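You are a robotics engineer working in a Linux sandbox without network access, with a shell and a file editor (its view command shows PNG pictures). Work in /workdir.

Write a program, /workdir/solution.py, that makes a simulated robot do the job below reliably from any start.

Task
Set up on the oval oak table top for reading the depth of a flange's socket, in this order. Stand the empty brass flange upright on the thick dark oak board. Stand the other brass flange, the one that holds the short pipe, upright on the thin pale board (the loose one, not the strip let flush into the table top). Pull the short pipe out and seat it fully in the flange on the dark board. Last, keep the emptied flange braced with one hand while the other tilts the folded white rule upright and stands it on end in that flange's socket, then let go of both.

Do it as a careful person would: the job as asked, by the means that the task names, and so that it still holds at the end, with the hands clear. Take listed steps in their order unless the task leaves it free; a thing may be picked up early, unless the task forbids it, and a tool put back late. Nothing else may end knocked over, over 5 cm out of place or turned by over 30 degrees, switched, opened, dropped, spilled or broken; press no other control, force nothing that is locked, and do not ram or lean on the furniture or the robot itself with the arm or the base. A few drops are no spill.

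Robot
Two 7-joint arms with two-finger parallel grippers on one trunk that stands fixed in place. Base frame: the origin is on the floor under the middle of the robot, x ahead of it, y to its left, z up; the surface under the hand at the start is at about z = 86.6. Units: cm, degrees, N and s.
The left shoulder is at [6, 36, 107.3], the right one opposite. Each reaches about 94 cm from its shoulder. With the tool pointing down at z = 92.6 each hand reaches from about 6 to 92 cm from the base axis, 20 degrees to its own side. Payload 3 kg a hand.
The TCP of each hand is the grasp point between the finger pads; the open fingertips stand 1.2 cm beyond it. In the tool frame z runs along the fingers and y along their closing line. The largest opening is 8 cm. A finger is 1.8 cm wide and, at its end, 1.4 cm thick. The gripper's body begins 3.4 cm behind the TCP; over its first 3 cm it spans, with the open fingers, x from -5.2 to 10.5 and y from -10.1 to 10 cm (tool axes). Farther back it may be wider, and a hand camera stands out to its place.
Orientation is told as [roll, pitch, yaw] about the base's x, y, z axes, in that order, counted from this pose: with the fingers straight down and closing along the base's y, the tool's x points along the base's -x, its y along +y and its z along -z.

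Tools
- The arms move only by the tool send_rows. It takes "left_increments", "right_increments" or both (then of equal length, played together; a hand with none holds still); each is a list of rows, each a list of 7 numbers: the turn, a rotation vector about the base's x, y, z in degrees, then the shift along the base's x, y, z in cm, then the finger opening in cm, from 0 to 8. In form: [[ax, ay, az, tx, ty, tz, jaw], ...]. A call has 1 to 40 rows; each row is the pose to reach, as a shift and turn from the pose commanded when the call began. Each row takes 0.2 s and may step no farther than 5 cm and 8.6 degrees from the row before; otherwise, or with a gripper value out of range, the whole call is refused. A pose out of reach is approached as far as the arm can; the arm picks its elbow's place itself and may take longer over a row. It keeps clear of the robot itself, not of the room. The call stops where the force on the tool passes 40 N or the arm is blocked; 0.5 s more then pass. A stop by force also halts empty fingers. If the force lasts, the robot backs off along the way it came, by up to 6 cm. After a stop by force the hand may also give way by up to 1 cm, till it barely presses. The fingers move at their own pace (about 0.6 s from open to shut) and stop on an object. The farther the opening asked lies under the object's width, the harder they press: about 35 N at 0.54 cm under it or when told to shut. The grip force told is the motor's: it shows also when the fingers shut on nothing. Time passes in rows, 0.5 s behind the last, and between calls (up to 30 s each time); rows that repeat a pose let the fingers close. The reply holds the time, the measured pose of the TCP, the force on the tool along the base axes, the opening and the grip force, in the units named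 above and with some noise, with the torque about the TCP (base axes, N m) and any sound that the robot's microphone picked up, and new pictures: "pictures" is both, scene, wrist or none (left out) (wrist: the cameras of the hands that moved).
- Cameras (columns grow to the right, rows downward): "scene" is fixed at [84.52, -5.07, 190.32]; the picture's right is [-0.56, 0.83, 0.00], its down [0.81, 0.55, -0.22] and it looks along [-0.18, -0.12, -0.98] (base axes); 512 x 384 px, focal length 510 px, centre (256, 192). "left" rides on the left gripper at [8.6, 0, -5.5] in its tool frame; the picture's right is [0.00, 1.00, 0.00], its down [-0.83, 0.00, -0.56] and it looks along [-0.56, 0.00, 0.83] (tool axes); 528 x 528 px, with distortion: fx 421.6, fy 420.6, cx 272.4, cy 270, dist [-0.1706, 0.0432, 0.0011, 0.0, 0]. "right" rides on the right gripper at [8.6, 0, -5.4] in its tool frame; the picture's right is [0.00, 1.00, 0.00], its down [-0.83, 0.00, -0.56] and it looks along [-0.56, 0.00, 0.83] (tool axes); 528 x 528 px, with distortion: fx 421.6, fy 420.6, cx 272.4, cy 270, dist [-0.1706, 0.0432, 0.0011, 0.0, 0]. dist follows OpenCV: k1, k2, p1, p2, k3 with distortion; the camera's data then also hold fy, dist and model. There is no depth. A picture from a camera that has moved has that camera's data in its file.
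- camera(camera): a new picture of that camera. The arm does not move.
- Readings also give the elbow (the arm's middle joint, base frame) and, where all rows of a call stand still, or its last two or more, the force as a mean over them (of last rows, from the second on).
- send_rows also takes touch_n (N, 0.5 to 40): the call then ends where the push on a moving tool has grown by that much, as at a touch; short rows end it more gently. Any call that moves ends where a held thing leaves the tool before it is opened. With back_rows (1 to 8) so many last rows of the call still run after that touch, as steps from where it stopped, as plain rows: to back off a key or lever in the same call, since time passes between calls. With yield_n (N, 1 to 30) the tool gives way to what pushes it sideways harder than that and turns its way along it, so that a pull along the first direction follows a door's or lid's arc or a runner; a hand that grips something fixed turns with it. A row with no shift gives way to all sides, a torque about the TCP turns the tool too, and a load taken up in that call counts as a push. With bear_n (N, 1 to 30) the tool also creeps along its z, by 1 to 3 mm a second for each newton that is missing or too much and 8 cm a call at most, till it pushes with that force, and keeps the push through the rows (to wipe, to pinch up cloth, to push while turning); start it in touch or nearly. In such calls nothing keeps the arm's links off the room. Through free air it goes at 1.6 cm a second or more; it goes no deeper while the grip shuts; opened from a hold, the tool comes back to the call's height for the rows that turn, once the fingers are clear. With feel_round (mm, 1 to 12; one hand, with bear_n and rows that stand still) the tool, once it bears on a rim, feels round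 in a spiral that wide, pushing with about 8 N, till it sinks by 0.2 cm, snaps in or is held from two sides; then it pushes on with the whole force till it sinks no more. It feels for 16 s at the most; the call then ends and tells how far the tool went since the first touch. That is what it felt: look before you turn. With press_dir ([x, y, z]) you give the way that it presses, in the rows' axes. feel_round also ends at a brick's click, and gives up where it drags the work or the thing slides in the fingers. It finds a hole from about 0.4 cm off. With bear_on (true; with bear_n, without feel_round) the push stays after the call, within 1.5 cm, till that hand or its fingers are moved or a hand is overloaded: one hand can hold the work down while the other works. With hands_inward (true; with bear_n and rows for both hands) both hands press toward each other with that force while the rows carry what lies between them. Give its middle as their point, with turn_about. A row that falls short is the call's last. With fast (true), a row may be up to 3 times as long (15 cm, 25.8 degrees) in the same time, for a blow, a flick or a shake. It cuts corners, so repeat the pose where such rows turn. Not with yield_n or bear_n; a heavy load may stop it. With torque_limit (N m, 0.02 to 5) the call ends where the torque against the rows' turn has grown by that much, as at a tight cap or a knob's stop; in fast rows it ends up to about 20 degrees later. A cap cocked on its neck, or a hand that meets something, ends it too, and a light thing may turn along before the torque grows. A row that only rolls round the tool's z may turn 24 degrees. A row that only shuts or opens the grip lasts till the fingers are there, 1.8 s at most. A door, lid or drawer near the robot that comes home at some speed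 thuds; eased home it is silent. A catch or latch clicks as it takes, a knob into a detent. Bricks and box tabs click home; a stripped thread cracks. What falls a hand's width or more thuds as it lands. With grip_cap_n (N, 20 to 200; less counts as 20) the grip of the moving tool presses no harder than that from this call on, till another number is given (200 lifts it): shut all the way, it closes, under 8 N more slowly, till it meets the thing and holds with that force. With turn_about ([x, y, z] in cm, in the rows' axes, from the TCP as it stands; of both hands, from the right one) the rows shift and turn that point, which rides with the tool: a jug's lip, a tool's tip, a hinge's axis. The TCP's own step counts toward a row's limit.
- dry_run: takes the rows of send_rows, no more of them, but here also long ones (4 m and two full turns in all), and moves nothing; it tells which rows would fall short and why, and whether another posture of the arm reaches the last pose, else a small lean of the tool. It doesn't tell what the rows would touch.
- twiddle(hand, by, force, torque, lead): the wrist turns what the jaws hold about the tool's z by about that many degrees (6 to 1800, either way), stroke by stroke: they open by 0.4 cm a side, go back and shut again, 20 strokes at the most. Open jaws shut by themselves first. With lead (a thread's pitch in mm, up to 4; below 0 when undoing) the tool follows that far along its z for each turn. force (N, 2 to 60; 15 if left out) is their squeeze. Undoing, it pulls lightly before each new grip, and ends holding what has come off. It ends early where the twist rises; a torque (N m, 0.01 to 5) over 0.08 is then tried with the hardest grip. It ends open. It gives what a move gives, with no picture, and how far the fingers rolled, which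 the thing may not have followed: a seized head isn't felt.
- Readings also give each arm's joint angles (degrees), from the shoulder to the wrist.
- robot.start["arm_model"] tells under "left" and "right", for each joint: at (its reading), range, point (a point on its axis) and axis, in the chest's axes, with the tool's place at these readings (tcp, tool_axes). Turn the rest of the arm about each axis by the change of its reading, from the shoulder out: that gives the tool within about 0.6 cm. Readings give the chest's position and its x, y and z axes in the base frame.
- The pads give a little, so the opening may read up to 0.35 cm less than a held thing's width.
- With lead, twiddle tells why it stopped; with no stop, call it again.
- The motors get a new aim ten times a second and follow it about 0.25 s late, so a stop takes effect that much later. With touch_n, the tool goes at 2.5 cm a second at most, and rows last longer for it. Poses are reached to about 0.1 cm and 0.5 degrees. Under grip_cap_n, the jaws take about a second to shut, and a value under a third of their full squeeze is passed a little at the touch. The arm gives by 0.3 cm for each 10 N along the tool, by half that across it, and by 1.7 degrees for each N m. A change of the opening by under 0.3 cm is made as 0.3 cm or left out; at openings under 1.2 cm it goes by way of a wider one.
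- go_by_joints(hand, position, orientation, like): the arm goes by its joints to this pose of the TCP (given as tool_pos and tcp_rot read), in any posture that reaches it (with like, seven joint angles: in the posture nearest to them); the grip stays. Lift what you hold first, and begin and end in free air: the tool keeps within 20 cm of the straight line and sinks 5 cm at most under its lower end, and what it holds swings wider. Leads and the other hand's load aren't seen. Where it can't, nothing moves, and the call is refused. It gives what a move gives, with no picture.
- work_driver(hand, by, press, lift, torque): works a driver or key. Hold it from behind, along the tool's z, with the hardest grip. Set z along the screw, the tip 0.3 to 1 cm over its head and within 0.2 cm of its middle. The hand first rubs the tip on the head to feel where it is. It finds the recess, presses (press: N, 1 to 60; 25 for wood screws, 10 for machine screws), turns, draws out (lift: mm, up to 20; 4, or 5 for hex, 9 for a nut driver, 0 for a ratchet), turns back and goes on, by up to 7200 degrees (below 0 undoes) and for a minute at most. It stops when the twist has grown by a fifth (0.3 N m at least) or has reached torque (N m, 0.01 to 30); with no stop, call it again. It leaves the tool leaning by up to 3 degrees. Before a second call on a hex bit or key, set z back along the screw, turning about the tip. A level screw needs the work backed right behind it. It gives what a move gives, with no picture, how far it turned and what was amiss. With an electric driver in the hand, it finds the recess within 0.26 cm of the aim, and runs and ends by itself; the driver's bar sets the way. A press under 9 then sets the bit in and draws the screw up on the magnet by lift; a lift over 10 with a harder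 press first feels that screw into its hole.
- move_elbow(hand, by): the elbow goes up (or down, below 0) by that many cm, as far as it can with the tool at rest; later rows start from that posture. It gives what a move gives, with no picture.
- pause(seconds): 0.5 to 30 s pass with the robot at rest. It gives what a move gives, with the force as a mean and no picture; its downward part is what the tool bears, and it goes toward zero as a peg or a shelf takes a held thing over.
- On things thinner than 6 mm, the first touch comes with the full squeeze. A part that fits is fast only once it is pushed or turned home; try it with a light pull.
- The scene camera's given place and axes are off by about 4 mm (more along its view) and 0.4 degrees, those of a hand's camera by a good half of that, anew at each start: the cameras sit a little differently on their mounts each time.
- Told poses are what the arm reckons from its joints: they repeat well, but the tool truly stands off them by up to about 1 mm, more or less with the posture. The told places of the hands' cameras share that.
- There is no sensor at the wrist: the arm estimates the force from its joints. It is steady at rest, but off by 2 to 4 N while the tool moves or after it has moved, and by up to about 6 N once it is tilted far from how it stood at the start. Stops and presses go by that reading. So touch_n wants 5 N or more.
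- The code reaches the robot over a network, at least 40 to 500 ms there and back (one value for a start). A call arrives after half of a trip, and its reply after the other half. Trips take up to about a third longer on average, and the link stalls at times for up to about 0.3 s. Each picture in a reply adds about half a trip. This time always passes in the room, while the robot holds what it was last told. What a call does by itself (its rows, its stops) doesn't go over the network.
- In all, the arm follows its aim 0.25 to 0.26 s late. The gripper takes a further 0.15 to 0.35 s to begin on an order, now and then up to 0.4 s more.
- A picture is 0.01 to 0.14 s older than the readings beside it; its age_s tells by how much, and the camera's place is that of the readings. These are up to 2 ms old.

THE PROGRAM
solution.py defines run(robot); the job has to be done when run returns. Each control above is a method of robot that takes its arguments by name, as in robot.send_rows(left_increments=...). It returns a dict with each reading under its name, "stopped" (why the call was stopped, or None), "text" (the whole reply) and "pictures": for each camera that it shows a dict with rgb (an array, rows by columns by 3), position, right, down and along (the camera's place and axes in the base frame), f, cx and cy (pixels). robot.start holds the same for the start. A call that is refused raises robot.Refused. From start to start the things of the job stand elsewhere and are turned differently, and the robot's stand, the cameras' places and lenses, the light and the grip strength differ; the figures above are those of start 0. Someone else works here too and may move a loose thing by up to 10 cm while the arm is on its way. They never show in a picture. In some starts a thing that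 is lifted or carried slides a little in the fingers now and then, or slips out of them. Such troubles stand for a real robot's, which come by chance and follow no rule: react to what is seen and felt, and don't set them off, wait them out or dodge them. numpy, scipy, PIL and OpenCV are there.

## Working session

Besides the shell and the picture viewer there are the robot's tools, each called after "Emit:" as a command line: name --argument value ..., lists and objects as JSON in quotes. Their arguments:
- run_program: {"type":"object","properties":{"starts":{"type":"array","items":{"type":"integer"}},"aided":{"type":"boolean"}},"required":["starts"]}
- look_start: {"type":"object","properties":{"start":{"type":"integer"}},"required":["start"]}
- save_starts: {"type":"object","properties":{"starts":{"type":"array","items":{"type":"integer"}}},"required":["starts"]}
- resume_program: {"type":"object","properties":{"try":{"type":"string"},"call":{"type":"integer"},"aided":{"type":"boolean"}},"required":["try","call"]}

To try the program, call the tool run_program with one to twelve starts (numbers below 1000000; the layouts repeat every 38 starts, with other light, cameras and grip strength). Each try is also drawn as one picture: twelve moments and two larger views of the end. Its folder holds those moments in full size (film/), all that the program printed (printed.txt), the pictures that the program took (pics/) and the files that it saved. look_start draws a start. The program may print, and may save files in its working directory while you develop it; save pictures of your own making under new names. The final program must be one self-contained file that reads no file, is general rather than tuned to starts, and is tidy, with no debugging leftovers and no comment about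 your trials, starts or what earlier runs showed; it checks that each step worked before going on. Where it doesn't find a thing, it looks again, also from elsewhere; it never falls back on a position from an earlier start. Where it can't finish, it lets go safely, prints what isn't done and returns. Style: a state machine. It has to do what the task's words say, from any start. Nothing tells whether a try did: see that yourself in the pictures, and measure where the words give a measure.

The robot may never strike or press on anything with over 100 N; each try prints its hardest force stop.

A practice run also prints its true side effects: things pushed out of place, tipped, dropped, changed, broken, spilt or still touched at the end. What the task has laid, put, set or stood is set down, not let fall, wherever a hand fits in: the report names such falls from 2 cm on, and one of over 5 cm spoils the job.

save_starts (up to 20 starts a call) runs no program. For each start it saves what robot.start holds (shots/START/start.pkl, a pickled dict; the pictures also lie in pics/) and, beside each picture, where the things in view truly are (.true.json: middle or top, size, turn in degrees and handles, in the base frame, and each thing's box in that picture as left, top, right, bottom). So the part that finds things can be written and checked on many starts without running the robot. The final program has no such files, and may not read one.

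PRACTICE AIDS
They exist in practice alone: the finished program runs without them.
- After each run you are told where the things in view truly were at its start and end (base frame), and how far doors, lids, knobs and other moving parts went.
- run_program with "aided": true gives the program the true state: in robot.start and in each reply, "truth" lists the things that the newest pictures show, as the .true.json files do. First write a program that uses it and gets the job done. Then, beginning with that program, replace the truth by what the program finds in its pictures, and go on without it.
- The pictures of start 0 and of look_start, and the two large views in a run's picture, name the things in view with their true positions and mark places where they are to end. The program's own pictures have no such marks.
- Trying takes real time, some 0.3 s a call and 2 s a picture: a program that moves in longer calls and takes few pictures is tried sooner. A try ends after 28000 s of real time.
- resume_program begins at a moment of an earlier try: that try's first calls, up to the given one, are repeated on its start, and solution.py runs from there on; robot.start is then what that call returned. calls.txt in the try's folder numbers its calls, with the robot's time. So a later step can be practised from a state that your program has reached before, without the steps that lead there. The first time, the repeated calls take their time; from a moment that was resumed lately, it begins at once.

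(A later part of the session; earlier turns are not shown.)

```bash
cd /workdir; cat dev/p2_arm.py; cat dev/p3_plan.py
```

```text
# ---------------------------------------------------------------- model of an arm

# The right hand as balls (x, y, z, radius) in its tool frame; the left one is its mirror image.
HAND_BALLS = np.array(
    [(0, y, z, 1.85) for y in np.linspace(-8.4, 8.4, 9) for z in (-5.25, -7.4, -9.5)]
    + [(x, y, -3.9, 0.5) for x in (-0.95, 0.95) for y in (-9, -1.5, 0, 1.5, 9)]
    + [(-4, y, z, 1.6) for y in (-0.6, 0.6) for z in (-5.6, -7)]
    + [(4.5, 0, -8.7, 0.9), (6.5, 0, -7.9, 0.9), (9.4, 0, -6.5, 2.05)]
    + [(-1.2, -6.5, -13, 2.5), (1.2, -6.5, -13, 2.5), (0, 7.5, -11.5, 1.6)]
    + [(0, 0, -13.6, 5.0), (0, 0, -17.5, 4.7), (0, 0, -21.5, 4.8), (0, 0, -25, 5.0)])
# A finger as balls (x, y beyond the pad's face, z, radius).
FINGER_BALLS = np.array([(-0.3, 0.7, 0.55, 0.75), (0.3, 0.7, 0.55, 0.75),
                         (0, 1.2, -1.2, 1.0), (0, 1.7, -2.8, 1.15)])
# The forearm as balls (back from the wrist, to the side of its bracket, radius).
FOREARM_BALLS = np.array([(0, -0.5, 5.5), (0, 4, 5.4), (0, 8, 5.4), (7, 9, 4.0), (13, 8, 3.8),
                          (19, 4.5, 5.5), (25, 0, 6.0), (31, 0, 6.2)])
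FINGERS = slice(0, 2 * len(FINGER_BALLS))
LEVER = 20.0          # weighs a turn against a shift in the inverse kinematics
STRAIGHT_ELBOW = 30.0
ARM_LENGTH, WRIST_BACK, WRIST_ASIDE = 71.9, 20.7, 8.8


class Arm:
    """Kinematics and bulk of one arm, for whole stacks of postures at once."""

    def __init__(self, side, start):
        model = start["arm_model"][side]
        chest = np.array(start["chest position"])
        self.side = side
        self.mirror = 1.0 if side == "right" else -1.0
        self.at = np.array(model["at"])
        self.low, self.high = np.array(model["range"]).T
        self.low[3] = STRAIGHT_ELBOW
        self.points = np.array(model["point"]) + chest
        self.axes = unit(np.array(model["axis"]))
        self.crosses = np.cross(np.eye(3), self.axes[:, None, :])
        u, _, v = np.linalg.svd(np.array(model["tool_axes"]).T)
        self.tool = pose(u @ v, np.array(model["tcp"]) + chest)
        self.shoulder = self.points[0]

    def chain(self, q):
        """Tool poses, and a point and the direction of each joint's axis."""
        angle = np.radians(q - self.at)[..., None, None]
        turns = (np.eye(3) + np.sin(angle) * self.crosses
                 + (1 - np.cos(angle)) * (self.crosses @ self.crosses))
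        R, t = np.broadcast_to(np.eye(3), q.shape[:-1] + (3, 3)), 0.0
        points, directions = [], []
        for j in range(7):
            points.append(R @ self.points[j] + t)
            directions.append(R @ self.axes[j])
            R = R @ turns[..., j, :, :]
            t = points[-1] - R @ self.points[j]
        return pose(R, t) @ self.tool, np.stack(points, -2), np.stack(directions, -2)

    def nudge(self, q, goal):
        """One least-motion step toward a tool pose, as the arm's own control makes it."""
        tool, points, directions = self.chain(q)
        spin, shift = difference(tool, goal)
        error = np.concatenate([shift, LEVER * np.radians(spin)], -1)
        J = np.concatenate([np.cross(directions, place(tool)[..., None, :] - points),
                            LEVER * directions], -1)
        step = J @ np.linalg.solve(J.swapaxes(-1, -2) @ J + np.eye(6), error[..., None])
        step = np.degrees(step[..., 0])
        step *= np.minimum(1, 25 / np.maximum(np.abs(step).max(-1, keepdims=True), 1e-9))
        return q + step, length(error)

    def solve(self, goals):
        """Different postures that reach the goals, and for each the index of its goal."""
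        seeds = np.array([(-0.4 * swivel, 25, swivel, 85, roll, 40, 0)
                          for swivel in (-50, 0, 50) for roll in (-110, 0, 110)], float)
        index = np.repeat(np.arange(len(goals)), len(seeds))
        q = np.tile(seeds, (len(goals), 1))
        q[:, 0] += self.mirror * self.heading_to(place(goals[index]))
        for _ in range(30):
            q, error = self.nudge(q, goals[index])
            q[:, :6] = np.clip(q[:, :6], self.low[:6] + 3, self.high[:6] - 3)
        q[:, 6] = (q[:, 6] - self.low[6]) % 360 + self.low[6]
        good = (error < 0.05) & np.isfinite(self.strain(q))
        q, index = q[good], index[good]
        _, first = np.unique(np.c_[index, np.round(q[:, [2, 4]] / 25)], axis=0, return_index=True)
        return q[first], index[first]

    def track(self, q, path):
        """Postures along tool paths, and the worst strain on each (infinite if it falls short)."""
        postures, worst = [], self.strain(q)
        for k in range(path.shape[-3]):
            before = q
            for _ in range(2):
                q, error = self.nudge(q, path[..., k, :, :])
            lost = (error > 1.2) | (np.abs(q - before).max(-1) > 28)
            worst = np.where(lost, np.inf, np.maximum(worst, self.strain(q)))
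            postures.append(q)
        return np.stack(postures, -2), worst

    def strain(self, q):
        """Cost of a posture: high near a joint's limit or with the elbow swung far round."""
        margin = np.minimum(q - self.low, self.high - q)
        cost = 6 * (np.clip(1 - margin / 22, 0, 1) ** 2).sum(-1) + 0.6 * (q[..., 2] / 60) ** 2
        return np.where(margin.min(-1) < 2, np.inf, cost)

    def stretch(self, tool):
        """A quick cost for tool poses near the end of the arm's reach; infinite beyond it."""
        d = self.shoulder - place(tool) + WRIST_BACK * tool[..., :3, 2]
        along = np.einsum("...i,...i->...", d, tool[..., :3, 2])
        across = np.sqrt(np.maximum(length(d) ** 2 - along ** 2, 0)) - WRIST_ASIDE
        spare = ARM_LENGTH - np.hypot(along, across)
        return np.where(spare < 0.05, np.inf, 3 * np.clip(1 - spare / 2.5, 0, 1) ** 2)

    def heading_to(self, point):
        d = point - self.shoulder
        return np.degrees(np.arctan2(d[..., 1], d[..., 0]))

    def hand_balls(self, jaw):
        """Fingers first, then the rest of the hand, in the tool frame."""
        finger = FINGER_BALLS + [0, jaw / 2, 0, 0]
        return np.concatenate([finger, finger * [1, -1, 1, 1], HAND_BALLS * [1, self.mirror, 1, 1]])

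    def balls(self, q, jaw):
        """Centres and radii of the balls that fill the whole arm."""
        tool, points, directions = self.chain(q)
        hand = self.hand_balls(jaw)
        upper, elbow, wrist = points[..., 2:3, :], points[..., 3:4, :], points[..., 4:5, :]
        back, aside, radii = FOREARM_BALLS.T
        forearm = wrist + self.mirror * (aside[:, None] * directions[..., 5:6, :]
                                         - back[:, None] * directions[..., 4:5, :])
        hinge = 4.5 * directions[..., 3:4, :]
        rest = [elbow + hinge, elbow - hinge, upper, (2 * upper + self.shoulder) / 3,
                (upper + 2 * self.shoulder) / 3]
        return (np.concatenate([apply(tool, hand[:, :3]), forearm] + rest, -2),
                np.concatenate([hand[:, 3], radii, np.full(len(rest), 7.0)]))


# ---------------------------------------------------------------- planning

BACK_OFF = 11.0       # the hand comes and goes along its fingers, over this distance
PERCH_Z = 116.0       # height from which the arm changes its posture
HEADROOM = 2.6        # a carried thing passes this far over others, in case it slides
TIGHTEST = 0.45       # least gap between the robot and a thing that it does not grasp
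ARM_GAP = 1.5         # least gap between the two arms
BLOCK = 8000          # points that are checked at a time
UPSIDE_DOWN = pose(turn(Y, 180.0))


class Trouble(Exception):
    """A step did not go as planned."""


class Room:
    """What a moving arm has to keep clear of: the table, the things and the other arm."""

    def __init__(self, things, other_arm):
        self.things = list(things)
        self.other_arm = other_arm

    def without(self, *names):
        return Room([thing for thing in self.things if thing[0] not in names], self.other_arm)

    def plus(self, name, T):
        return Room(self.things + [(name, T)], self.other_arm)

    def gap(self, centres, radii=0.0, arm_gap=ARM_GAP):
        """Smallest gap of each set of balls; gaps over a few centimetres are not exact."""
        points = centres.reshape(-1, 3)
        radii = np.broadcast_to(radii, centres.shape[:-1]).ravel()
        gaps = [self.gaps(points[i:i + BLOCK], radii[i:i + BLOCK], arm_gap)
                for i in range(0, len(points) + 1, BLOCK)]
        return np.concatenate(gaps).reshape(centres.shape[:-1]).min(-1)

    def gaps(self, points, radii, arm_gap):
        under = points[:, 2] - radii
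        gaps = under - TABLE_Z
        for name, T in self.things:
            near = under < apply(T, SKIN[name])[:, 2].max() + 4
            gaps[near] = np.minimum(gaps[near], distance_to(name, T, points[near]) - radii[near])
        others, sizes = self.other_arm
        reach = radii[:, None] + 9
        near = ((points > others.min(0) - reach) & (points < others.max(0) + reach)).all(-1)
        squares = dot(points[near], points[near])[:, None] + dot(others, others) - 2 * points[near] @ others.T
        apart = (np.sqrt(np.maximum(squares, 0)) - sizes).min(1) - radii[near]
        gaps[near] = np.minimum(gaps[near], apart - arm_gap + TIGHTEST)
        return gaps


def crowding(gap):
    """Cost of passing something with this gap."""
    return np.where(gap < TIGHTEST, np.inf, 1.2 * np.clip(2.5 - gap, 0, None) ** 2)


@dataclass
class Grips:
    """Ways to hold one thing: the tool's pose in the thing's frame, with a cost for each."""
    tool: np.ndarray
    cost: np.ndarray
    width: float
    jaw: float

    @classmethod
    def of(cls, table, cost, width, jaw):
        """From rows of heading, tilt, camera up, height, and set-back from the thing's axis."""
        heading, tilt, camera_up, height, back = table.T
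        p = height[:, None] * Z - back[:, None] * (turn(Z, heading) @ X)
        return cls(pose(tool_axes(heading, tilt, camera_up), p), cost, width, jaw)


HEADINGS = np.arange(-180, 180, 15)


def flange_grips(with_pipe):
    """By the hub; a pipe in it leaves room only for a hand that comes from the side."""
    top = FLANGE_HEIGHT / 2
    if with_pipe:
        table = grid(HEADINGS, (58, 64, 70), (1,), (top - 1.3, top - 1.9), (0.55,))
        cost = np.abs(table[:, 1] - 64) / 10 + (table[:, 3] - top + 1.9)
    else:
        shapes = [(0, 2.5, 0), (15, 2.4, 0.05), (30, 2.2, 0.15), (42, 1.9, 0.3), (54, 1.9, 0.45),
                  (66, 1.9, 0.55)]
        table = np.array([(heading, tilt, up, top - depth, back) for heading in HEADINGS
                          for tilt, depth, back in shapes for up in (0, 1)])
        cost = table[:, 1] / 30 + 0.7 * table[:, 2]
    return Grips.of(table, cost, 2 * HUB_RADIUS, 8.0)


def brace_grips():
    """By the hub with a nearly level hand, which leaves the space over the socket free."""
    table = grid(HEADINGS, (76, 81, 86), (1,), (FLANGE_HEIGHT / 2 - 1.3,), (0.65,))
    return Grips.of(table, np.abs(table[:, 1] - 82) / 8, 2 * HUB_RADIUS, 8.0)


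def pipe_grips():
    """By the upper end, or by the side nearer to the middle."""
    shapes = [(0, 2.6, 0), (15, 2.5, 0.05), (28, 2.3, 0.15), (40, 2.0, 0.25), (52, 2.0, 0.4),
              (64, 3.6, 0.5), (76, 3.8, 0.3), (90, 3.8, 0.2)]
    table = np.array([(heading, tilt, up, PIPE_LENGTH / 2 - depth, back) for heading in HEADINGS
                      for tilt, depth, back in shapes for up in (0, 1)])
    return Grips.of(table, table[:, 1] / 25 + 1.5 * table[:, 2], 2 * PIPE_RADIUS, 7.5)


def rule_grips(flat):
    """Across the rule, a little above its middle; across its width only if it lies flat."""
    headings, backs = ((90, 270), (0.7, 0.95)) if flat else ((0, 180), (0.3, 0.7))
    table = grid(headings, (66, 76, 88), (0, 1), (1.0, 3.0, 5.0, 7.0), backs)
    cost = (table[:, 1] - 66) / 25 + 0.5 * table[:, 2] + 0.06 * table[:, 3] ** 2 + table[:, 4]
    width = 2 * HALF[RULE][0 if flat else 1]
    return Grips.of(table, cost, width, width + 2.4)


@dataclass
class Reach:
    """One way to take hold of a thing."""
    thing: np.ndarray     # its pose, with z toward the end that is to be on top
    grip: np.ndarray
    posture: np.ndarray   # at the grip
    perch: np.ndarray     # the posture to come down from
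    cost: float


def way_out(tool):
    """Key poses from a grip back along the fingers and up to the perch."""
    back = tool @ pose(p=-BACK_OFF * Z)
    rise = np.maximum(PERCH_Z - place(back)[..., 2], 1.0)
    return [tool, back, shifted(back, rise[..., None] * Z)]


def find_reaches(arm, room, name, T, grips):
    """All ways in which the arm gets to a grip on a thing, the cheapest first."""
    tools = T @ grips.tool
    hand = arm.hand_balls(grips.jaw)
    centres, radii = apply(tools, hand[:, :3]), hand[:, 3]
    others = room.without(name)
    own = (distance_to(name, T, centres) - radii)[:, FINGERS.stop:].min(-1)
    tips = others.gap(centres[:, FINGERS], radii[FINGERS])
    aside = (np.degrees(np.arctan2(tools[:, 1, 2], tools[:, 0, 2]))
             - arm.heading_to(place(T)) + 180) % 360 - 180
    backward = (np.abs(aside) > 125) & (tools[:, 2, 2] > -0.8)
    usable = np.flatnonzero((own > 0.15) & (tips > 0.15) & ~backward)
    if not len(usable):
        return []
    q, index = arm.solve(tools[usable])
    index = usable[index]
    if not len(q):
        return []
    path, _ = legs(way_out(tools[index]))
    postures, strain = arm.track(q, path)
    centres, radii = arm.balls(np.concatenate([q[:, None], postures], 1), grips.jaw)
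    body = slice(FINGERS.stop, None)
    cost = grips.cost[index] + strain + crowding(others.gap(centres[..., body, :], radii[body]).min(-1))
    cost[others.gap(centres[..., FINGERS, :], radii[FINGERS]).min(-1) < 0.15] = np.inf
    return [Reach(T, grips.tool[index[i]], q[i], postures[i, -1], cost[i])
            for i in np.argsort(cost) if np.isfinite(cost[i])]


def find_routes(room, name, T, goal, rise, lift, yaws, inland):
    """Ways for a thing alone from T to a standing place: lift, three legs across, and down.

    It is turned upright on the middle leg. `lift` frees it from where it is, and `rise` is the
    height over the goal from which it goes down. Returns key poses and a cost for each route.
    """
    lying = tilt_of(T) > 45
    heights = (0.0, 2.5, 5.0, 8.0, 12.0)
    steps = (-16, -8, 0, 8, 16) if lying else (-10, 0, 10)
    yaw, dx, dy, extra = grid(yaws if lying else (0,), steps, steps, heights).T
    start = place(T) + lift
    hover = goal + rise * Z
    bow = np.stack([dx, dy, 0 * dx], -1)

    def keys_of(yaw, bow, extra):
        low = (start[2] if lying else max(start[2], hover[2])) + extra
        high = np.maximum(low, hover[2] + (extra / 2 if lying else 0))
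        points = [start + 0 * bow, (2 * start + hover) / 3 + bow, (start + 2 * hover) / 3 + bow,
                  hover + 0 * bow]
        keys = [T + 0 * pose(p=bow), shifted(T, lift + 0 * bow)]
        for k, point in enumerate(points):
            point[:, 2] = low if k < 2 else high
            keys.append(pose(turn(Z, yaw * k / 3) @ (axes(T) if k < 2 else upright(T)), point))
        return keys + [pose(axes(keys[-1]), goal)]

    keys = keys_of(yaw, bow, extra)
    path, _ = legs(keys[2:-1], 4.0, 20.0)
    gap = room.gap(apply(path, SKIN[name]), arm_gap=0.0).min(-1)
    travel = sum(length(place(b) - place(a)) for a, b in zip(keys, keys[1:]))
    astray = length((place(keys[3]) + place(keys[4]))[:, :2] / 2 - inland[:2])
    cost = 0.05 * travel + 0.2 * extra + (0.05 * astray if lying else 0) + 1.5 * np.clip(2.4 - gap, 0, None) ** 2
    cost[gap < 1.2] = np.inf
    best = [i for value in np.unique(yaw)
            for i in np.argsort(np.where(yaw == value, cost, np.inf))[:3] if yaw[i] == value]
    best = np.array([i for i in best if np.isfinite(cost[i])], int)
    yaw = yaw[best]
    if not lying:
        best, yaw = np.repeat(best, len(yaws)), np.tile(yaws, len(best))
    return np.stack(keys_of(yaw, bow[best], extra[best]), 1), cost[best] + np.abs(yaw) / 150


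@dataclass
class Carry:
    """A reach together with the route on which the thing is then carried."""
    reach: Reach
    keys: np.ndarray      # the thing's key poses, from where it is to where it is to stand
    cost: float


def find_carry(arm, room, reaches, routes, jaw):
    """The cheapest pair of a reach and a route that the arm can follow and withdraw from."""
    keys, route_cost = routes
    if not len(reaches) or not len(keys):
        return None
    grips = np.array([reach.grip for reach in reaches])
    r, k = grid(range(len(reaches)), range(len(keys))).astype(int).T
    last = keys[k, -1] @ grips[r]
    aside = (np.degrees(np.arctan2(last[:, 1, 2], last[:, 0, 2]))
             - arm.heading_to(place(last)) + 180) % 360 - 180
    hand = arm.hand_balls(jaw)[FINGERS.stop:]
    prior = (np.array([reach.cost for reach in reaches])[r] + route_cost[k]
             + (aside / 90) ** 2 * (1 + last[:, 2, 2]) + arm.stretch(keys[k, -2] @ grips[r]))
    prior[room.gap(apply(last, hand[:, :3]), hand[:, 3]) < TIGHTEST] = np.inf
    order = [i for i in np.argsort(prior)[:9000] if np.isfinite(prior[i])]
    best = None
    for first in range(0, len(order), 300):
        chunk = np.array(order[first:first + 300])
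        if best and best.cost < prior[chunk[0]] + 1.0 + first / 600:
            break
        things, held = keys[k[chunk]], grips[r[chunk]]
        carried, _ = legs(list(things.swapaxes(0, 1)))
        leaving, _ = legs(way_out(things[:, -1] @ held)[:2])
        path = np.concatenate([carried @ held[:, None], leaving], 1)
        postures, strain = arm.track(np.array([reaches[i].posture for i in r[chunk]]), path)
        cost = prior[chunk] + strain
        good = np.flatnonzero(np.isfinite(cost))
        if not len(good):
            continue
        centres, radii = arm.balls(postures[good], jaw)
        cost = cost[good] + crowding(room.gap(centres[..., FINGERS.stop:, :], radii[FINGERS.stop:]).min(-1))
        i = np.argmin(cost)
        if np.isfinite(cost[i]) and (best is None or cost[i] < best.cost):
            best = Carry(reaches[r[chunk[good[i]]]], things[good[i]], cost[i])
    return best


def find_way(arm, room, start, goal, jaw):
    """Postures that lead through free air to a goal, if need be with the arm drawn up or aside."""
    swing, raising, bend = grid((0, -12, -30, 12), (0, -8, -18, -32), (0, 12, -12, 28)).T
    detours = np.zeros((len(swing), 7))
    detours[:, 0], detours[:, 1], detours[:, 3] = swing, raising, bend
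    ways = np.stack([start + 0 * detours, start + detours, goal + detours, goal + 0 * detours], 1)
    q = np.concatenate([np.linspace(ways[:, k], ways[:, k + 1], count, axis=1)
                        for k, count in enumerate((7, 26, 7))], 1)
    gaps = room.gap(*arm.balls(q, jaw))
    wanted = min(3.0, gaps[0, 0] - 0.2, gaps[0, -1] - 0.2)
    clear = (gaps.min(1) >= wanted) & np.isfinite(arm.strain(ways[:, 1:3])).all(1)
    clear[0] = gaps[0].min() >= wanted
    if not clear.any():
        raise Trouble(f"no clear way for the {arm.side} arm")
    return ways[np.argmin(np.where(clear, length(detours), np.inf)), 1:]


def find_seat(room, name, base, base_pose):
    """Where a thing is to stand: in the middle of its base, or beside that to clear its neighbours."""
    middle = seat(name, base, base_pose)
    if base in FLANGES:
        return place(middle)
    offsets = grid(np.linspace(-2.4, 2.4, 13), np.linspace(-1.0, 1.0, 5), (0,))
    places = apply(middle, offsets)
    gap = room.without(base).gap(places[:, None] + SKIN[name])
    return places[np.argmin(length(offsets * [1, 2, 0]) + 12 * np.clip(1.0 - gap, 0, None))]
```

```bash
cd /workdir; cat dev/p4_vision.py
```

```text
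# ---------------------------------------------------------------- outlines of the things

STRETCH = (np.arange(4) + 0.5) / 4      # where a short stretch of an edge is sampled


def straight_edge(start, end, a, b, pieces, rounding=0.0, crease=True):
    """Samples of an edge between faces with the normals a and b.

    A crease also shows where both faces are in view; other edges only as a silhouette.
    """
    u = (np.arange(pieces)[:, None] + STRETCH)[..., None] / pieces
    return start + u * (end - start), a, b, rounding, crease, np.inf


def round_edge(radius, z, outward, upward, pieces, rounding, crease=False, narrow=np.inf):
    """Samples of a rim; a narrow end face next to it blurs it in coarse pictures."""
    radial = turn(Z, (np.arange(pieces)[:, None] + STRETCH) * 360 / pieces) @ X
    points = (radius - outward * rounding) * radial + (z - upward * rounding) * Z
    return points, outward * radial, upward * Z, rounding, crease, narrow


def flanks(radius, foot, top, pieces):
    """The sides of a cylinder, as four edges along its axis that are rounded by its radius."""
    return [straight_edge(foot * Z, top * Z, a, np.cross(Z, a), pieces, radius, False) for a in (X, Y, -X, -Y)]


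def box_edges(half, piece, fewest):
    edges = []
    for along, a, b in ((X, Y, Z), (Y, Z, X), (Z, X, Y)):
        reach = along * half * 0.94
        for i, j in grid((-1, 1), (-1, 1)):
            middle = (i * a + j * b) * half
            pieces = max(fewest, round(2 * length(reach) / piece))
            edges.append(straight_edge(middle - reach, middle + reach, i * a, j * b, pieces))
    return edges


class Outline:
    """All edges of a thing in its own frame, as stretches by samples."""

    def __init__(self, edges):
        def gather(field, *shape):
            return np.concatenate([np.broadcast_to(edge[field], edge[0].shape[:2] + shape) for edge in edges])

        self.points, self.a, self.b = (gather(field, 3) for field in (0, 1, 2))
        self.rounding, self.crease, self.narrow = (gather(field) for field in (3, 4, 5))
        self.tangent = np.cross(self.a, self.b)

    def seen_from(self, eye, T, step):
        """Points on the edges, directions across them, and whether they show at this step size."""
        ray = (eye - place(T)) @ axes(T) - self.points
        end_on = np.abs(dot(unit(ray), self.tangent)) > 0.88
        ray -= dot(ray, self.tangent)[..., None] * self.tangent
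        sine = np.minimum(self.rounding / (length(ray) + 1e-6), 0.9)[..., None]
        ray = unit(ray)
        across = np.cross(self.tangent, ray)
        a, b, middle = dot(ray, self.a), dot(ray, self.b), unit(self.a + self.b)
        grazing = sine * ray + np.sqrt(1 - sine ** 2) * np.sign(dot(across, middle))[..., None] * across
        silhouette = a * b < 0
        points = self.points + self.rounding[..., None] * np.where(silhouette[..., None], grazing, middle)
        shown = (silhouette | (self.crease & (a > 0) & (b > 0))) & ((b < 0) | (self.narrow > 12 * step))
        return apply(T, points), across @ axes(T).T, shown & ~end_on


FLANGE_OUTLINE = Outline(
    [round_edge(PLATE_RADIUS, -FLANGE_HEIGHT / 2, 1, -1, 14, 0.12),
     round_edge(PLATE_RADIUS - 0.03, PLATE_HEIGHT - FLANGE_HEIGHT / 2, 1, 1, 14, 0.45),
     round_edge(HUB_RADIUS, FLANGE_HEIGHT / 2, 1, 1, 10, 0.3, narrow=HUB_RADIUS - BORE_RADIUS),
     round_edge(BORE_RADIUS, FLANGE_HEIGHT / 2, -1, 1, 10, 0.12, crease=True)]
    + flanks(HUB_RADIUS - 0.02, -1.2, FLANGE_HEIGHT / 2 - 0.4, 2))
PIPE_OUTLINE = Outline(
    [round_edge(PIPE_RADIUS, end * PIPE_LENGTH / 2, 1, end, 8, 0.03, narrow=0.2) for end in (-1, 1)]
    + [round_edge(PIPE_BORE, end * PIPE_LENGTH / 2, -1, end, 8, 0.03, crease=True) for end in (-1, 1)]
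    + flanks(PIPE_RADIUS, -PIPE_LENGTH / 2, PIPE_LENGTH / 2, 5))
OUTLINES = {SPARE: FLANGE_OUTLINE, HOLDER: FLANGE_OUTLINE, PIPE: PIPE_OUTLINE,
            RULE: Outline(box_edges(HALF[RULE], 3.2, 2)),
            DARK: Outline(box_edges(HALF[DARK], 3.5, 1)),
            PALE: Outline(box_edges(HALF[PALE], 3.0, 1))}


def distance_along(name, T, eye, rays, shrink):
    """How far rays from the eye go before they enter a thing; infinite if they miss it."""
    origin, rays = (eye - place(T)) @ axes(T), rays @ axes(T) + 1e-9

    def slabs(low, high):
        a, b = (low + shrink - origin) / rays, (high - shrink - origin) / rays
        return np.minimum(a, b), np.maximum(a, b)

    if name not in STACKS:
        enter, leave = slabs(-HALF[name], HALF[name])
        spans = [(enter.max(-1), leave.min(-1))]
    else:
        spans, square = [], dot(rays[..., :2], rays[..., :2])
        closest = -(rays[..., :2] @ origin[:2]) / square
        for radius, foot, top in STACKS[name]:
            chord = closest ** 2 - (origin[:2] @ origin[:2] - (radius - shrink) ** 2) / square
            chord = np.sqrt(np.maximum(chord, 0))
            enter, leave = slabs(foot, top)
            spans.append((np.maximum(enter[..., 2], closest - chord), np.minimum(leave[..., 2], closest + chord)))
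    return np.min([np.where((0 < enter) & (enter < leave), enter, np.inf) for enter, leave in spans], 0)


# ---------------------------------------------------------------- one picture

# From the logarithms of red, green and blue to lightness, warmth and greenness.
CHANNELS = np.array([[1 / 3, 1 / 3, 1 / 3], [1.2, 0, -1.2], [-1, 2, -1]], np.float32)
COARSE = 4            # pixels to a cell of the map of what is covered


class View:
    """A picture, with its camera and with the balls of the arms that may hide things in it."""

    def __init__(self, camera, picture, balls):
        self.camera, self.balls = camera, balls
        self.told = pose(np.transpose([picture[key] for key in ("right", "down", "along")]), picture["position"])
        self.pose = self.told
        self.focal = np.array([picture["f"], picture.get("fy", picture["f"])])
        self.centre = np.array([picture["cx"], picture["cy"]])
        self.distortion = np.array(picture.get("dist", np.zeros(5)), float)
        self.colours = np.log(picture["rgb"].astype(np.float32) + 25) @ CHANNELS.T
        self.size = np.array(self.colours.shape[1::-1])
        self.blurs = {}

    @property
    def eye(self):
        return place(self.pose)

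    def project(self, points):
        """Pixels of points, and whether they lie in the picture."""
        x, y, z = np.moveaxis((points - self.eye) @ axes(self.pose), -1, 0)
        x, y = x / np.maximum(z, 1), y / np.maximum(z, 1)
        k1, k2, p1, p2, k3 = self.distortion
        r2 = x * x + y * y
        scale = 1 + r2 * (k1 + r2 * (k2 + r2 * k3)) + 2 * (p1 * y + p2 * x)
        pixels = np.stack([x * scale + p2 * r2, y * scale + p1 * r2], -1) * self.focal + self.centre - 0.5
        inside = (z > 1) & ((pixels > 1) & (pixels < self.size - 2)).all(-1)
        return np.where(inside[..., None], pixels, 0), inside

    def pixel_size(self, points):
        return length(points - self.eye) / self.focal[0]

    def sample(self, pixels, blur):
        level = round(2 * math.log2(max(blur, 0.6)))
        if level not in self.blurs:
            self.blurs[level] = cv2.GaussianBlur(self.colours, (0, 0), 2 ** (level / 2))
        rows = pixels.reshape(len(pixels), -1, 2).astype(np.float32)
        return cv2.remap(self.blurs[level], rows, None, cv2.INTER_LINEAR).reshape(*pixels.shape[:-1], 3)

    def free_range(self, rays, things, shrink):
        """How far rays go before they meet an arm or one of the things."""
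        centres, radii = self.balls[0] - self.eye, self.balls[1] + 0.5
        along = rays @ centres.T
        hit = (along > 1) & (dot(centres, centres) - along ** 2 < radii ** 2) & (length(centres) > radii + 1)
        ranges = [np.where(hit, along - radii, np.inf).min(-1)]
        return np.min(ranges + [distance_along(name, T, self.eye, rays, shrink) for name, T in things], 0)

    def cover(self, things):
        """A coarse map of how far the view is free."""
        cells = np.stack(np.meshgrid(*[np.arange(COARSE / 2, size, COARSE) for size in self.size]), -1)
        flat = cv2.undistortPoints(((cells - self.centre) / self.focal).reshape(-1, 1, 2), np.eye(3), self.distortion)
        rays = unit(np.c_[flat[:, 0], np.ones(len(flat))]) @ axes(self.pose).T
        return self.free_range(rays, things, -0.2).reshape(cells.shape[:2])

    def edge_profiles(self, name, T, things, step, reach):
        """Strength of the picture's edges across each visible stretch of a thing's outline.

        Returns each stretch's middle and direction across, its offsets in cm, and the strengths.
        """
        points, across, shown = OUTLINES[name].seen_from(self.eye, T, max(step, 0.7 * self.pixel_size(place(T))))
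        rays = points - self.eye
        shown &= self.free_range(unit(rays), things, 0.22) > length(rays) - 0.4
        steps = np.maximum(step, 0.7 * self.pixel_size(points.mean(1)))
        offsets = steps[:, None] * np.arange(-reach - 1, reach + 2)
        pixels, inside = self.project(points[:, :, None] + offsets[:, None, :, None] * across[:, :, None])
        shown &= inside.all(-1)
        keep = shown.sum(1) >= 3
        if not keep.any():
            return None
        share = shown[keep] / shown[keep].sum(1, keepdims=True)
        blur = 0.8 * np.median(steps[keep] / self.pixel_size(points[keep].mean(1)))
        colours = np.einsum("gs,gsoc->goc", share, self.sample(pixels[keep], blur))
        middles, across = (np.einsum("gs,gsc->gc", share, v[keep]) for v in (points, across))
        return middles, unit(across), offsets[keep, 1:-1], length(colours[:, 2:] - colours[:, :-2])

    def pipe_mouth(self, T, things):
        """For each spot in view in the pipe's near opening, whether it is dark."""
        end = np.sign((self.eye - place(T)) @ T[:3, 2])
        points = apply(T, ring(0.6 * PIPE_BORE, end * PIPE_LENGTH / 2, 6))
        pixels, shown = self.project(points)
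        rays = points - self.eye
        shown &= self.free_range(unit(rays), things, 0.22) > length(rays) - 0.8
        shown &= -end * unit(rays) @ T[:3, 2] > 0.35
        lightness, warmth, _ = self.sample(pixels[None], 0.7)[0].T
        return ((lightness < 4.8) & (warmth < 0.6))[shown]
```

```bash
cd /workdir; cat dev/p4b_eyes.py
```

```text
# ---------------------------------------------------------------- fitting poses to pictures

CAMERAS = ("scene", "left", "right")
SLOTS = {name: slice(6 * i, 6 * i + 6) for i, name in enumerate([*HALF, *CAMERAS])}

# Standard deviations of poses: three shifts, then three turns.
MOUNTING = {"scene": (0.4, 0.4, 0.6, 0.4, 0.4, 0.4), "left": (0.3, 0.3, 0.4, 0.3, 0.3, 0.3),
            "right": (0.3, 0.3, 0.4, 0.3, 0.3, 0.3)}
REMOUNTING = (0.12, 0.12, 0.2, 0.1, 0.1, 0.1)
ARM_ERROR = (0.08, 0.08, 0.08, 0.08, 0.08, 0.08)
CREEP = (0.025, 0.025, 0.01, 0.02, 0.02, 0.1)
RESTING = (0.8, 0.8, 0.08, 0.15, 0.15, 5.0)
LOOSE = (0.8, 0.8, 0.8, 5.0, 5.0, 5.0)
IN_SOCKET = {PIPE: (0.15, 0.15, 0.05, 1.2, 1.2, 1.0), RULE: (0.5, 0.5, 0.15, 4.0, 4.0, 12.0)}
PINCHED = (0.08, 1.0, 0.08, 1.0, 0.7, 1.0)
STILL_IN_FINGERS = (0.04, 0.02, 0.04, 0.2, 0.4, 0.2)
SLID_IN_FINGERS = (0.3, 0.03, 0.3, 0.4, 2.0, 0.4)
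TEMPER, POWER, GATE = 2.0, 0.5, 2.5


@dataclass
class Belief:
    """Poses of the things and mounting errors of the cameras, with their joint covariance."""
    things: dict
    mounts: dict
    covariance: np.ndarray

    def changed(self, change, covariance):
        small = {name: pose(rotation(change[slot][3:]), change[slot][:3]) for name, slot in SLOTS.items()}
        things = {name: pose(axes(small[name]) @ axes(T), place(T) + place(small[name]))
                  for name, T in self.things.items()}
        return Belief(things, {name: T @ small[name] for name, T in self.mounts.items()}, covariance)

    def blurred(self, name, spread):
        """With one thing or camera less sure by this much."""
        covariance = self.covariance.copy()
        covariance[SLOTS[name], SLOTS[name]] += np.diag(np.square(spread))
        return Belief(self.things, self.mounts, covariance)

    def loosened(self, names, spread, frame):
        """With things less sure by joint shifts along and turns about a frame."""
        modes = np.zeros((len(self.covariance), 6))
        for name in names:
            lever = np.radians(np.cross(axes(frame).T, place(self.things[name]) - place(frame)).T)
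            modes[SLOTS[name]] = np.block([[axes(frame), lever], [np.zeros((3, 3)), axes(frame)]]) * spread
        return Belief(self.things, self.mounts, self.covariance + modes @ modes.T)

    def assuming(self, name, T, spread, pivot):
        """With a thing put at this pose, whatever was known of it."""
        covariance = self.covariance.copy()
        covariance[SLOTS[name]], covariance[:, SLOTS[name]] = 0, 0
        belief = Belief({**self.things, name: T}, self.mounts, covariance)
        return belief.blurred(name, CREEP).loosened([name], spread, pose(p=pivot))

    def carrying(self, poses):
        """With things moved to these poses, and what is known of them turned along."""
        turned = np.eye(len(self.covariance))
        for name, T in poses.items():
            turned[SLOTS[name], SLOTS[name]] = np.kron(np.eye(2), axes(T) @ axes(self.things[name]).T)
        return Belief({**self.things, **poses}, self.mounts, turned @ self.covariance @ turned.T)

    def pinching(self, names, tool):
        """With the first of these things pushed to the middle between the fingers, and the rest along."""
        covariance = self.loosened(names, PINCHED, tool).covariance
        across = np.zeros(len(covariance))
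        across[SLOTS[names[0]]][:3] = tool[:3, 1]
        gain = covariance @ across / (across @ covariance @ across + 0.05 ** 2)
        miss = (place(tool) - place(self.things[names[0]])) @ tool[:3, 1]
        return self.changed(gain * miss, covariance - np.outer(gain, across @ covariance))

    def remounted(self, camera, forward):
        """With a camera shifted along its view, and its mounting in doubt again."""
        mounts = {**self.mounts, camera: self.mounts[camera] @ pose(p=forward * Z)}
        return Belief(self.things, mounts, self.covariance).blurred(camera, REMOUNTING)

    def without(self, *names):
        things = {name: T for name, T in self.things.items() if name not in names}
        return Belief(things, self.mounts, self.covariance)

    def swapping(self, one, other):
        names = {one: other, other: one}
        order = np.r_[tuple(SLOTS[names.get(name, name)] for name in SLOTS)]
        things = {names.get(name, name): T for name, T in self.things.items()}
        return Belief(things, self.mounts, self.covariance[np.ix_(order, order)])


@dataclass
class Fit:
    """A belief, and for each stretch of outline in view its thing and whether it lies on an edge."""
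    belief: Belief
    names: tuple = ()
    matches: tuple = ()

    def of(self, name):
        matches = [match for owner, match in zip(self.names, self.matches) if owner == name]
        return Fit(self.belief, (name,) * len(matches), tuple(matches))

    def surplus(self, share):
        return sum(self.matches) - share * len(self.matches)

    @property
    def merit(self):
        """Evidence for the poses if above zero, against them if below."""
        return self.surplus(0.45)

    @property
    def sure(self):
        return self.surplus(0.56) > 1.5

    @property
    def beyond_doubt(self):
        return self.surplus(0.76) > 2.5


def edge_peaks(offsets, strengths):
    """Where each profile has edges, how strong and clear they are, and how wide its steps are."""
    before, at, after = strengths[:, :-2], strengths[:, 1:-1], strengths[:, 2:]
    step = offsets[:, 1:2] - offsets[:, :1]
    between = np.clip((after - before) / np.maximum(2 * (2 * at - before - after), 1e-6), -1, 1)
    at = at * ((at >= before) & (at > after))
    clear = at ** 2 / (at ** 2 + 0.03 ** 2 + (2 * np.quantile(strengths, 0.3, 1, keepdims=True)) ** 2)
    return offsets[:, 1:-1] + between * step, at, clear, step


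def measure_outline(name, belief, view, coarseness):
    """The edges in a picture near a thing's outline, and how that outline moves with the belief."""
    T = belief.things[name]
    view.pose = view.told @ belief.mounts[view.camera]
    profiles = view.edge_profiles(name, T, belief.things.items(), coarseness, 6)
    if profiles is None:
        return None
    points, across, offsets, strengths = profiles
    J = np.zeros((len(points), len(belief.covariance)))
    J[:, SLOTS[name]] = np.c_[across, np.radians(np.cross(points - place(T), across))]
    J[:, SLOTS[view.camera]] = -np.c_[across @ axes(view.pose),
                                      np.radians(np.cross(points - view.eye, across)) @ axes(view.pose)]
    return np.full(len(J), name), J, *edge_peaks(offsets, strengths)


def fit_outlines(names, belief, views):
    """Pull the outlines of things onto the edges in the pictures, from coarse to fine."""
    information = np.linalg.inv(belief.covariance)
    change, fit = np.zeros(len(information)), Fit(belief)
    for coarseness in (0.2, 0.13, 0.08, 0.05, 0.035):
        parts = [measure_outline(name, fit.belief, view, coarseness) for name in names for view in views]
        if not any(parts):
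            continue
        owners, J, misses, strength, clear, step = (np.concatenate(part) for part in zip(*filter(None, parts)))
        targets = misses + (J @ change)[:, None]
        plausible = GATE * np.sqrt(dot(J @ belief.covariance, J))[:, None] + 1.5 * step
        trust, rows = clear / (1 + (targets / plausible) ** 4), np.arange(len(J))
        for width in (4, 2.5, 1.5, 1.5):
            weights = trust / (1 + (misses / (width * step)) ** 2) ** 2
            peak = np.argmax(weights * strength ** POWER, 1)
            weight = (weights / (TEMPER * (step ** 2 + 0.05 ** 2)))[rows, peak]
            covariance = np.linalg.inv(information + J.T * weight @ J)
            change = covariance @ (J.T * weight @ targets[rows, peak])
            misses = targets - (J @ change)[:, None]
        matches = ((np.abs(misses) < 1.2 * step + 0.03) & (clear > 0.3)).any(1)
        fit = Fit(belief.changed(change, covariance), tuple(owners), tuple(matches))
    for view in views if PIPE in names else ():
        dark = view.pipe_mouth(fit.belief.things[PIPE], fit.belief.things.items())
        fit = Fit(fit.belief, fit.names + (PIPE,) * len(dark), fit.matches + tuple(dark))
    return fit


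def best_fit(names, options, views, best=None):
    """The best fit from several beliefs, each with a handicap, and its rank."""
    for belief, handicap in options:
        fit = fit_outlines(names, belief, views)
        if best is None or fit.merit - handicap > best[1]:
            best = fit, fit.merit - handicap
    return best


# ---------------------------------------------------------------- searching for a thing

# Lightness, warmth and greenness of each thing against the table top: from, to.
BRASS = (-1.3, 0.12, 0.07), (0.3, 1.6, 0.6)
TINTS = {SPARE: BRASS, HOLDER: BRASS, PIPE: BRASS,
         DARK: ((-0.9, 0.12, -0.04), (-0.18, 0.6, 0.1)),
         PALE: ((-0.3, -0.06, -0.02), (0.12, 0.12, 0.06)),
         RULE: ((-0.55, -0.35, -0.06), (0.25, -0.04, 0.05))}

WITHIN_REACH = grid(np.arange(44, 114, 0.8), np.arange(-62, 22, 0.8))
TABLE_PATCH = grid(np.arange(64, 100, 2.0), np.arange(-44, 10, 2.0), (TABLE_Z,))


def attitudes(name, fallen):
    """The way in which a thing usually rests, or the other ways in which a fall may leave it."""
    if name in BOARDS:
        table = [] if fallen else grid(np.arange(0, 180, 5), (0,), (0,))
    elif name == RULE:
        table = grid(np.arange(0, 180, 3), (90,), (90 * fallen,))
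        if fallen:
            table = [*table, *grid(np.arange(0, 360, 5), (68, 76, 84), (0, 90))]
    elif not fallen:
        table = [(0, 0, 0), *(grid(np.arange(0, 180, 6), (90,), (0,)) if name == PIPE else [])]
    else:
        tilts = (58, 70, 81) if name == PIPE else (8, 18, 28, 40, 115)
        table = grid(np.arange(0, 360, 12), tilts, (0,))
    return [turn(Z, heading) @ turn(Y, tilt) @ turn(Z, roll) for heading, tilt, roll in table]


def resting_poses(name, R, places, things):
    """Poses of a thing in one attitude over many places, let down onto the table or a board."""
    points = SKIN[name] @ R.T
    heights = np.full(len(places), TABLE_Z - points[:, 2].min())
    for board in BOARDS:
        if board in things and name not in BOARDS:
            T = things[board]
            near = length(places - place(T)[:2]) < length(HALF[board]) + length(HALF[name])
            local = (places[near, None] + points[:, :2] - place(T)[:2]) @ T[:2, :2]
            over = (np.abs(local) < HALF[board][:2] - 0.8).all(-1)
            tops = np.where(over, T[2, 3] + HALF[board][2] - points[:, 2], 0).max(-1)
            heights[near] = np.maximum(heights[near], tops)
    return pose(R, np.c_[places, heights])


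def settled(name, T, things):
    """The pose in which a thing rests level at about this pose."""
    faces = np.array([Z, -Z, X, -X, Y, -Y] if name not in STACKS else [Z, -Z]) @ axes(T).T
    top = faces[np.argmax(faces[:, 2])]
    goal = unit(top * [1, 1, 0]) if name == PIPE and top[2] < 0.7 else Z
    return resting_poses(name, turn_between(top, goal) @ axes(T), place(T)[None, :2], things)[0]


class Search:
    """Scores very many poses of one thing by its colour and by the edges round it."""

    def __init__(self, name, belief, views):
        self.name, self.things, self.maps = name, belief.things, []
        for view in views:
            view.pose = view.told @ belief.mounts[view.camera]
            free = view.cover([thing for thing in self.things.items() if thing[0] not in BOARDS])
            pixels, shown = self.visible(view, free, TABLE_PATCH)
            if shown.sum() < 60:
                continue
            table = view.sample(pixels[shown][None], 1.5)[0]
            table = np.median(table[table[:, 0] >= np.median(table[:, 0])], 0)
            blur = 0.3 / np.median(view.pixel_size(TABLE_PATCH[shown]))
            colours = cv2.GaussianBlur(view.colours, (0, 0), blur) - table
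            tinted = [((colours > low) & (colours < high)).all(-1) for low, high in (TINTS[name], TINTS[PALE])]
            self.maps.append((view, free, colours, tinted))

    @staticmethod
    def visible(view, free, points):
        pixels, inside = view.project(points)
        pixels = np.rint(pixels).astype(int)
        cells = pixels // COARSE
        return pixels, inside & (free[cells[..., 1], cells[..., 0]] > length(points - view.eye))

    def share_of_tint(self, points, table=False):
        """How many of each set of points show the thing's colour, or that of the table top."""
        right, count = 0, 0
        for view, free, _, tinted in self.maps:
            pixels, shown = self.visible(view, free, points)
            right = right + (shown & tinted[table][pixels[..., 1], pixels[..., 0]]).sum(-1)
            count = count + shown.sum(-1)
        return right / (count + 0.5)

    def edge_score(self, points, across):
        total, count = 0, 0
        for view, free, colours, _ in self.maps:
            pixels, shown = self.visible(view, free, np.stack([points - 0.45 * across, points + 0.45 * across]))
            one, other = colours[pixels[..., 1], pixels[..., 0]]
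            full = 0.06 if self.name == PALE else 0.2
            total = total + (shown.all(0) * np.minimum(length(one - other) / full, 1)).sum(-1)
            count = count + shown.all(0).sum(-1)
        return total / (count + 0.4 * points.shape[-2])

    def best(self, places, fallen, count):
        """The most promising poses that differ from each other."""
        if not self.maps:
            return []
        feet = np.c_[places, np.full(len(places), TABLE_Z)][:, None]
        around = np.concatenate([ring(5, 0, 8), ring(12, 0, 14)])
        places = places[(self.share_of_tint(feet + grid((-1, 0, 1), (-1, 0, 1), (1, 3, 5))) > 0.1)
                        & (self.share_of_tint(feet + around, table=True) > 0.15)]
        probes = 0.6 * SKIN[self.name][::max(1, len(SKIN[self.name]) // 7)]
        poses, scores = [np.zeros((0, 4, 4))], [np.zeros(0)]
        for R in attitudes(self.name, fallen):
            T = resting_poses(self.name, R, places, self.things)
            tint = self.share_of_tint(apply(T, probes))
            T, tint = T[tint > 0.45], tint[tint > 0.45]
            points, across, facing = OUTLINES[self.name].seen_from(100 * Z, pose(R), 0.2)
            points, across = points[facing.all(1)].mean(1), across[facing.all(1)].mean(1)
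            score = np.minimum(tint, 0.8) * self.edge_score(place(T)[:, None] + points, across)
            top = np.argsort(-score)[:200]
            poses.append(T[top])
            scores.append(score[top])
        poses, scores, chosen = np.concatenate(poses), np.concatenate(scores), []
        ends = apply(poses, HALF[self.name] * ([X, -X] if self.name in BOARDS else [Z, -Z]))
        while len(chosen) < count and scores.max(initial=0) > 0:
            i = np.argmax(scores)
            chosen.append(poses[i])
            apart = np.minimum(length(ends - ends[i]).max(1), length(ends - ends[i, ::-1]).max(1))
            scores[apart < (3.0 if self.name in BOARDS else 1.3)] = 0
        return chosen


# ---------------------------------------------------------------- keeping track of the things

class Eyes:
    """Keeps the belief up to date with new pictures, and searches for what is not where it was."""

    def __init__(self):
        spread = np.concatenate([LOOSE] * len(HALF) + [MOUNTING[camera] for camera in CAMERAS])
        self.belief = Belief({}, dict.fromkeys(CAMERAS, np.eye(4)), np.diag(spread ** 2))
        self.views = []
        self.handled = set()      # things that have been in a hand, and so may have fallen
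        self.unsettled = set()    # things that have left the hand and not been seen since

    def took_hold(self, names, tool):
        self.belief = self.belief.pinching(names, tool)

    def left_hand(self, poses):
        """Take note that things have been put down, or have fallen, at about these poses."""
        self.belief.things.update(poses)
        self.handled.update(poses)
        self.unsettled.update(poses)

    def look(self, views, hand, tool, held, everywhere=False):
        """Take in new pictures; `held` are the expected poses of what the hand carries.

        Poses are kept as this hand's arm reckons them, so its errors count as a shift of the room.
        """
        self.views = views
        standing = [name for name in self.belief.things if name not in held]
        self.belief = self.belief.carrying(held).loosened(standing, ARM_ERROR, tool)
        for name in standing:
            self.belief = self.belief.blurred(name, CREEP)
        for view in views:
            self.belief = self.belief.blurred(view.camera, np.multiply(ARM_ERROR, 0.1 if view.camera == hand else 1))
        fit = self.refine([name for name in standing if name not in self.unsettled], hand)
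        if held:
            self.find_in_fingers(held, tool)
        for name in (SPARE, HOLDER, DARK, PIPE, PALE, RULE):
            if name not in held and self.in_doubt(name, fit):
                self.find_again(name, fit.of(name), everywhere)
        things = self.belief.things
        if not self.handled and {SPARE, PIPE} <= set(things) and in_socket(PIPE, things[PIPE], things[SPARE]):
            self.belief = self.belief.swapping(SPARE, HOLDER)

    def refine(self, names, hand):
        """Fit the known things together, allowing for the hand's camera to sit otherwise than thought."""
        options = [(self.belief, 0)] + [(self.belief.remounted(hand, forward), 3) for forward in (-0.25, 0.25)]
        fit, _ = best_fit(names, options, self.views)
        self.belief = fit.belief
        return fit

    def in_doubt(self, name, fit):
        """Whether a thing is missing, or enough of it is in view and does not fit well."""
        things = self.belief.things
        if name not in things or name in self.unsettled:
            return True
        if name in BOARDS and any(fit.of(flange).sure and stands_on(flange, things[flange], name, things[name])
                                  for flange in FLANGES):
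            return False
        return not fit.of(name).sure and len(fit.of(name).matches) >= 10

    def socket_guesses(self, name):
        for flange in [flange for flange in FLANGES if flange in self.belief.things]:
            floor = self.belief.things[flange] @ pose(p=(FLANGE_HEIGHT / 2 - SOCKET_DEPTH) * Z)
            if name == PIPE:
                yield floor @ pose(p=HALF[name] * Z), IN_SOCKET[name], 0
            elif name == RULE and name in self.handled:
                for heading, x, y in grid(range(0, 180, 30), (-12, 0, 12), (-8, 0, 8)):
                    lean = pose(turn(Z, heading) @ rotation([x, y, 0]))
                    yield floor @ lean @ pose(p=HALF[name] * Z), IN_SOCKET[name], 2

    def wedged_guesses(self):
        """Poses of the pipe if it has got stuck on its way into a socket."""
        for flange in [flange for flange in FLANGES if flange in self.belief.things]:
            for tilt, depth in ((0, 0.0), (0, 2.0), (0, 4.0), (7, 2.5), (14, 1.3), (22, 0.8), (32, 0.5)):
                for heading in range(0, 360, 30) if tilt else (0,):
                    foot = pose(turn(Z, heading) @ turn(Y, tilt), (FLANGE_HEIGHT / 2 - depth) * Z)
                    yield self.belief.things[flange] @ foot @ pose(p=HALF[PIPE] * Z), LOOSE, 5

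    def guesses(self, name, last, wide, everywhere):
        """Poses to try, with their spread and a handicap, in rounds from likely to unlikely."""
        areas, others = [WITHIN_REACH] * everywhere, self.belief.without(name)
        if last is not None:
            areas.insert(0, WITHIN_REACH[length(WITHIN_REACH - place(last)[:2]) < 14])
            socketed = name in IN_SOCKET and any(
                in_socket(name, last, others.things[flange]) for flange in FLANGES if flange in others.things)
            yield [(last, IN_SOCKET[name], 0) if socketed else (settled(name, last, others.things), RESTING, 0),
                   *[(last, LOOSE, 5)] * (name in self.handled)]
        yield self.socket_guesses(name)
        if name == PIPE and name in self.handled:
            yield self.wedged_guesses()
        for area in areas if wide else ():
            search = Search(name, others, self.views)
            yield [(T, RESTING, 2) for T in search.best(area, False, 8)]
            if name in self.handled:
                yield [(T, LOOSE, 6) for T in search.best(area, True, 10)]

    def weigh(self, name, guesses, best):
        options = [(self.belief.assuming(name, T, spread, foot_of(name, T) if spread is IN_SOCKET.get(name) else place(T)),
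                    handicap) for T, spread, handicap in guesses]
        return best_fit([name], options, self.views, best)

    def find_again(self, name, support, everywhere):
        """Weigh other poses of a thing against the support for its last one; forget it if none fits."""
        kept = Fit(self.belief, support.names, support.matches)
        best = kept, kept.merit + 2 * bool(kept.matches)
        for guesses in self.guesses(name, self.belief.things.get(name), kept.merit <= 0, everywhere):
            best = self.weigh(name, guesses, best)
            if best[0].beyond_doubt:
                break
        if name == RULE and best[0] is not kept and abs(best[0].belief.things[RULE][2, 2]) < 0.1:
            T = best[0].belief.things[RULE]
            best = self.weigh(name, [(T @ pose(p=slide * Z), RESTING, 2.5) for slide in np.arange(-9, 10, 1.5)], best)
        if best[0].sure:
            self.belief = best[0].belief
            self.unsettled.discard(name)
        elif kept.merit < -4:
            self.belief = self.belief.without(name)

    def find_in_fingers(self, held, tool):
        """Allow for a held thing to have slid or swung in the fingers."""
        motions = [(pose(p=-slide * Z), 3 + slide / 2) for slide in (0, 0.6, 1.2, 1.8, 2.4, 3.0)]
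        motions += [(tool @ pose(turn(Y, swing)) @ inverse(tool), 4) for swing in (-5, 5)]
        if RULE in held:
            motions += [(pose(p=slide * held[RULE][:3, 2]), 5) for slide in (-6, -4, -2, 2, 4, 6)]
            motions += [(tool @ pose(turn(Y, swing)) @ inverse(tool), 5) for swing in (-18, -11, 11, 18)]
        options = [(self.belief.loosened(held, STILL_IN_FINGERS, tool), 0)]
        for motion, handicap in motions:
            moved = self.belief.carrying({name: motion @ self.belief.things[name] for name in held})
            options.append((moved.loosened(held, SLID_IN_FINGERS, tool), handicap))
        fit, _ = best_fit(list(held), options, self.views)
        self.belief = fit.belief if fit.merit > 1 else options[0][0]

    def zero_end(self):
        """The direction of the end at which the lying rule's scale begins, told by its dark band of marks."""
        T, lighter = self.belief.things[RULE], 0.0
        up = np.sign(T[2, 0])
        spots = grid((HALF[RULE][0] * up,), (0.62 * up,), np.linspace(-9, 9, 12))
        points = apply(T, np.stack([spots, spots * [1, -1, 1]]))
        for view in self.views:
            pixels, inside = view.project(points)
            rays = points - view.eye
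            shown = inside & (view.free_range(unit(rays), self.belief.things.items(), 0.3) > length(rays))
            one, other = view.sample(pixels, 0.7)[..., 0]
            lighter += (one - other)[shown.all(0)].sum()
        return -np.sign(lighter) * T[:3, 2]
```

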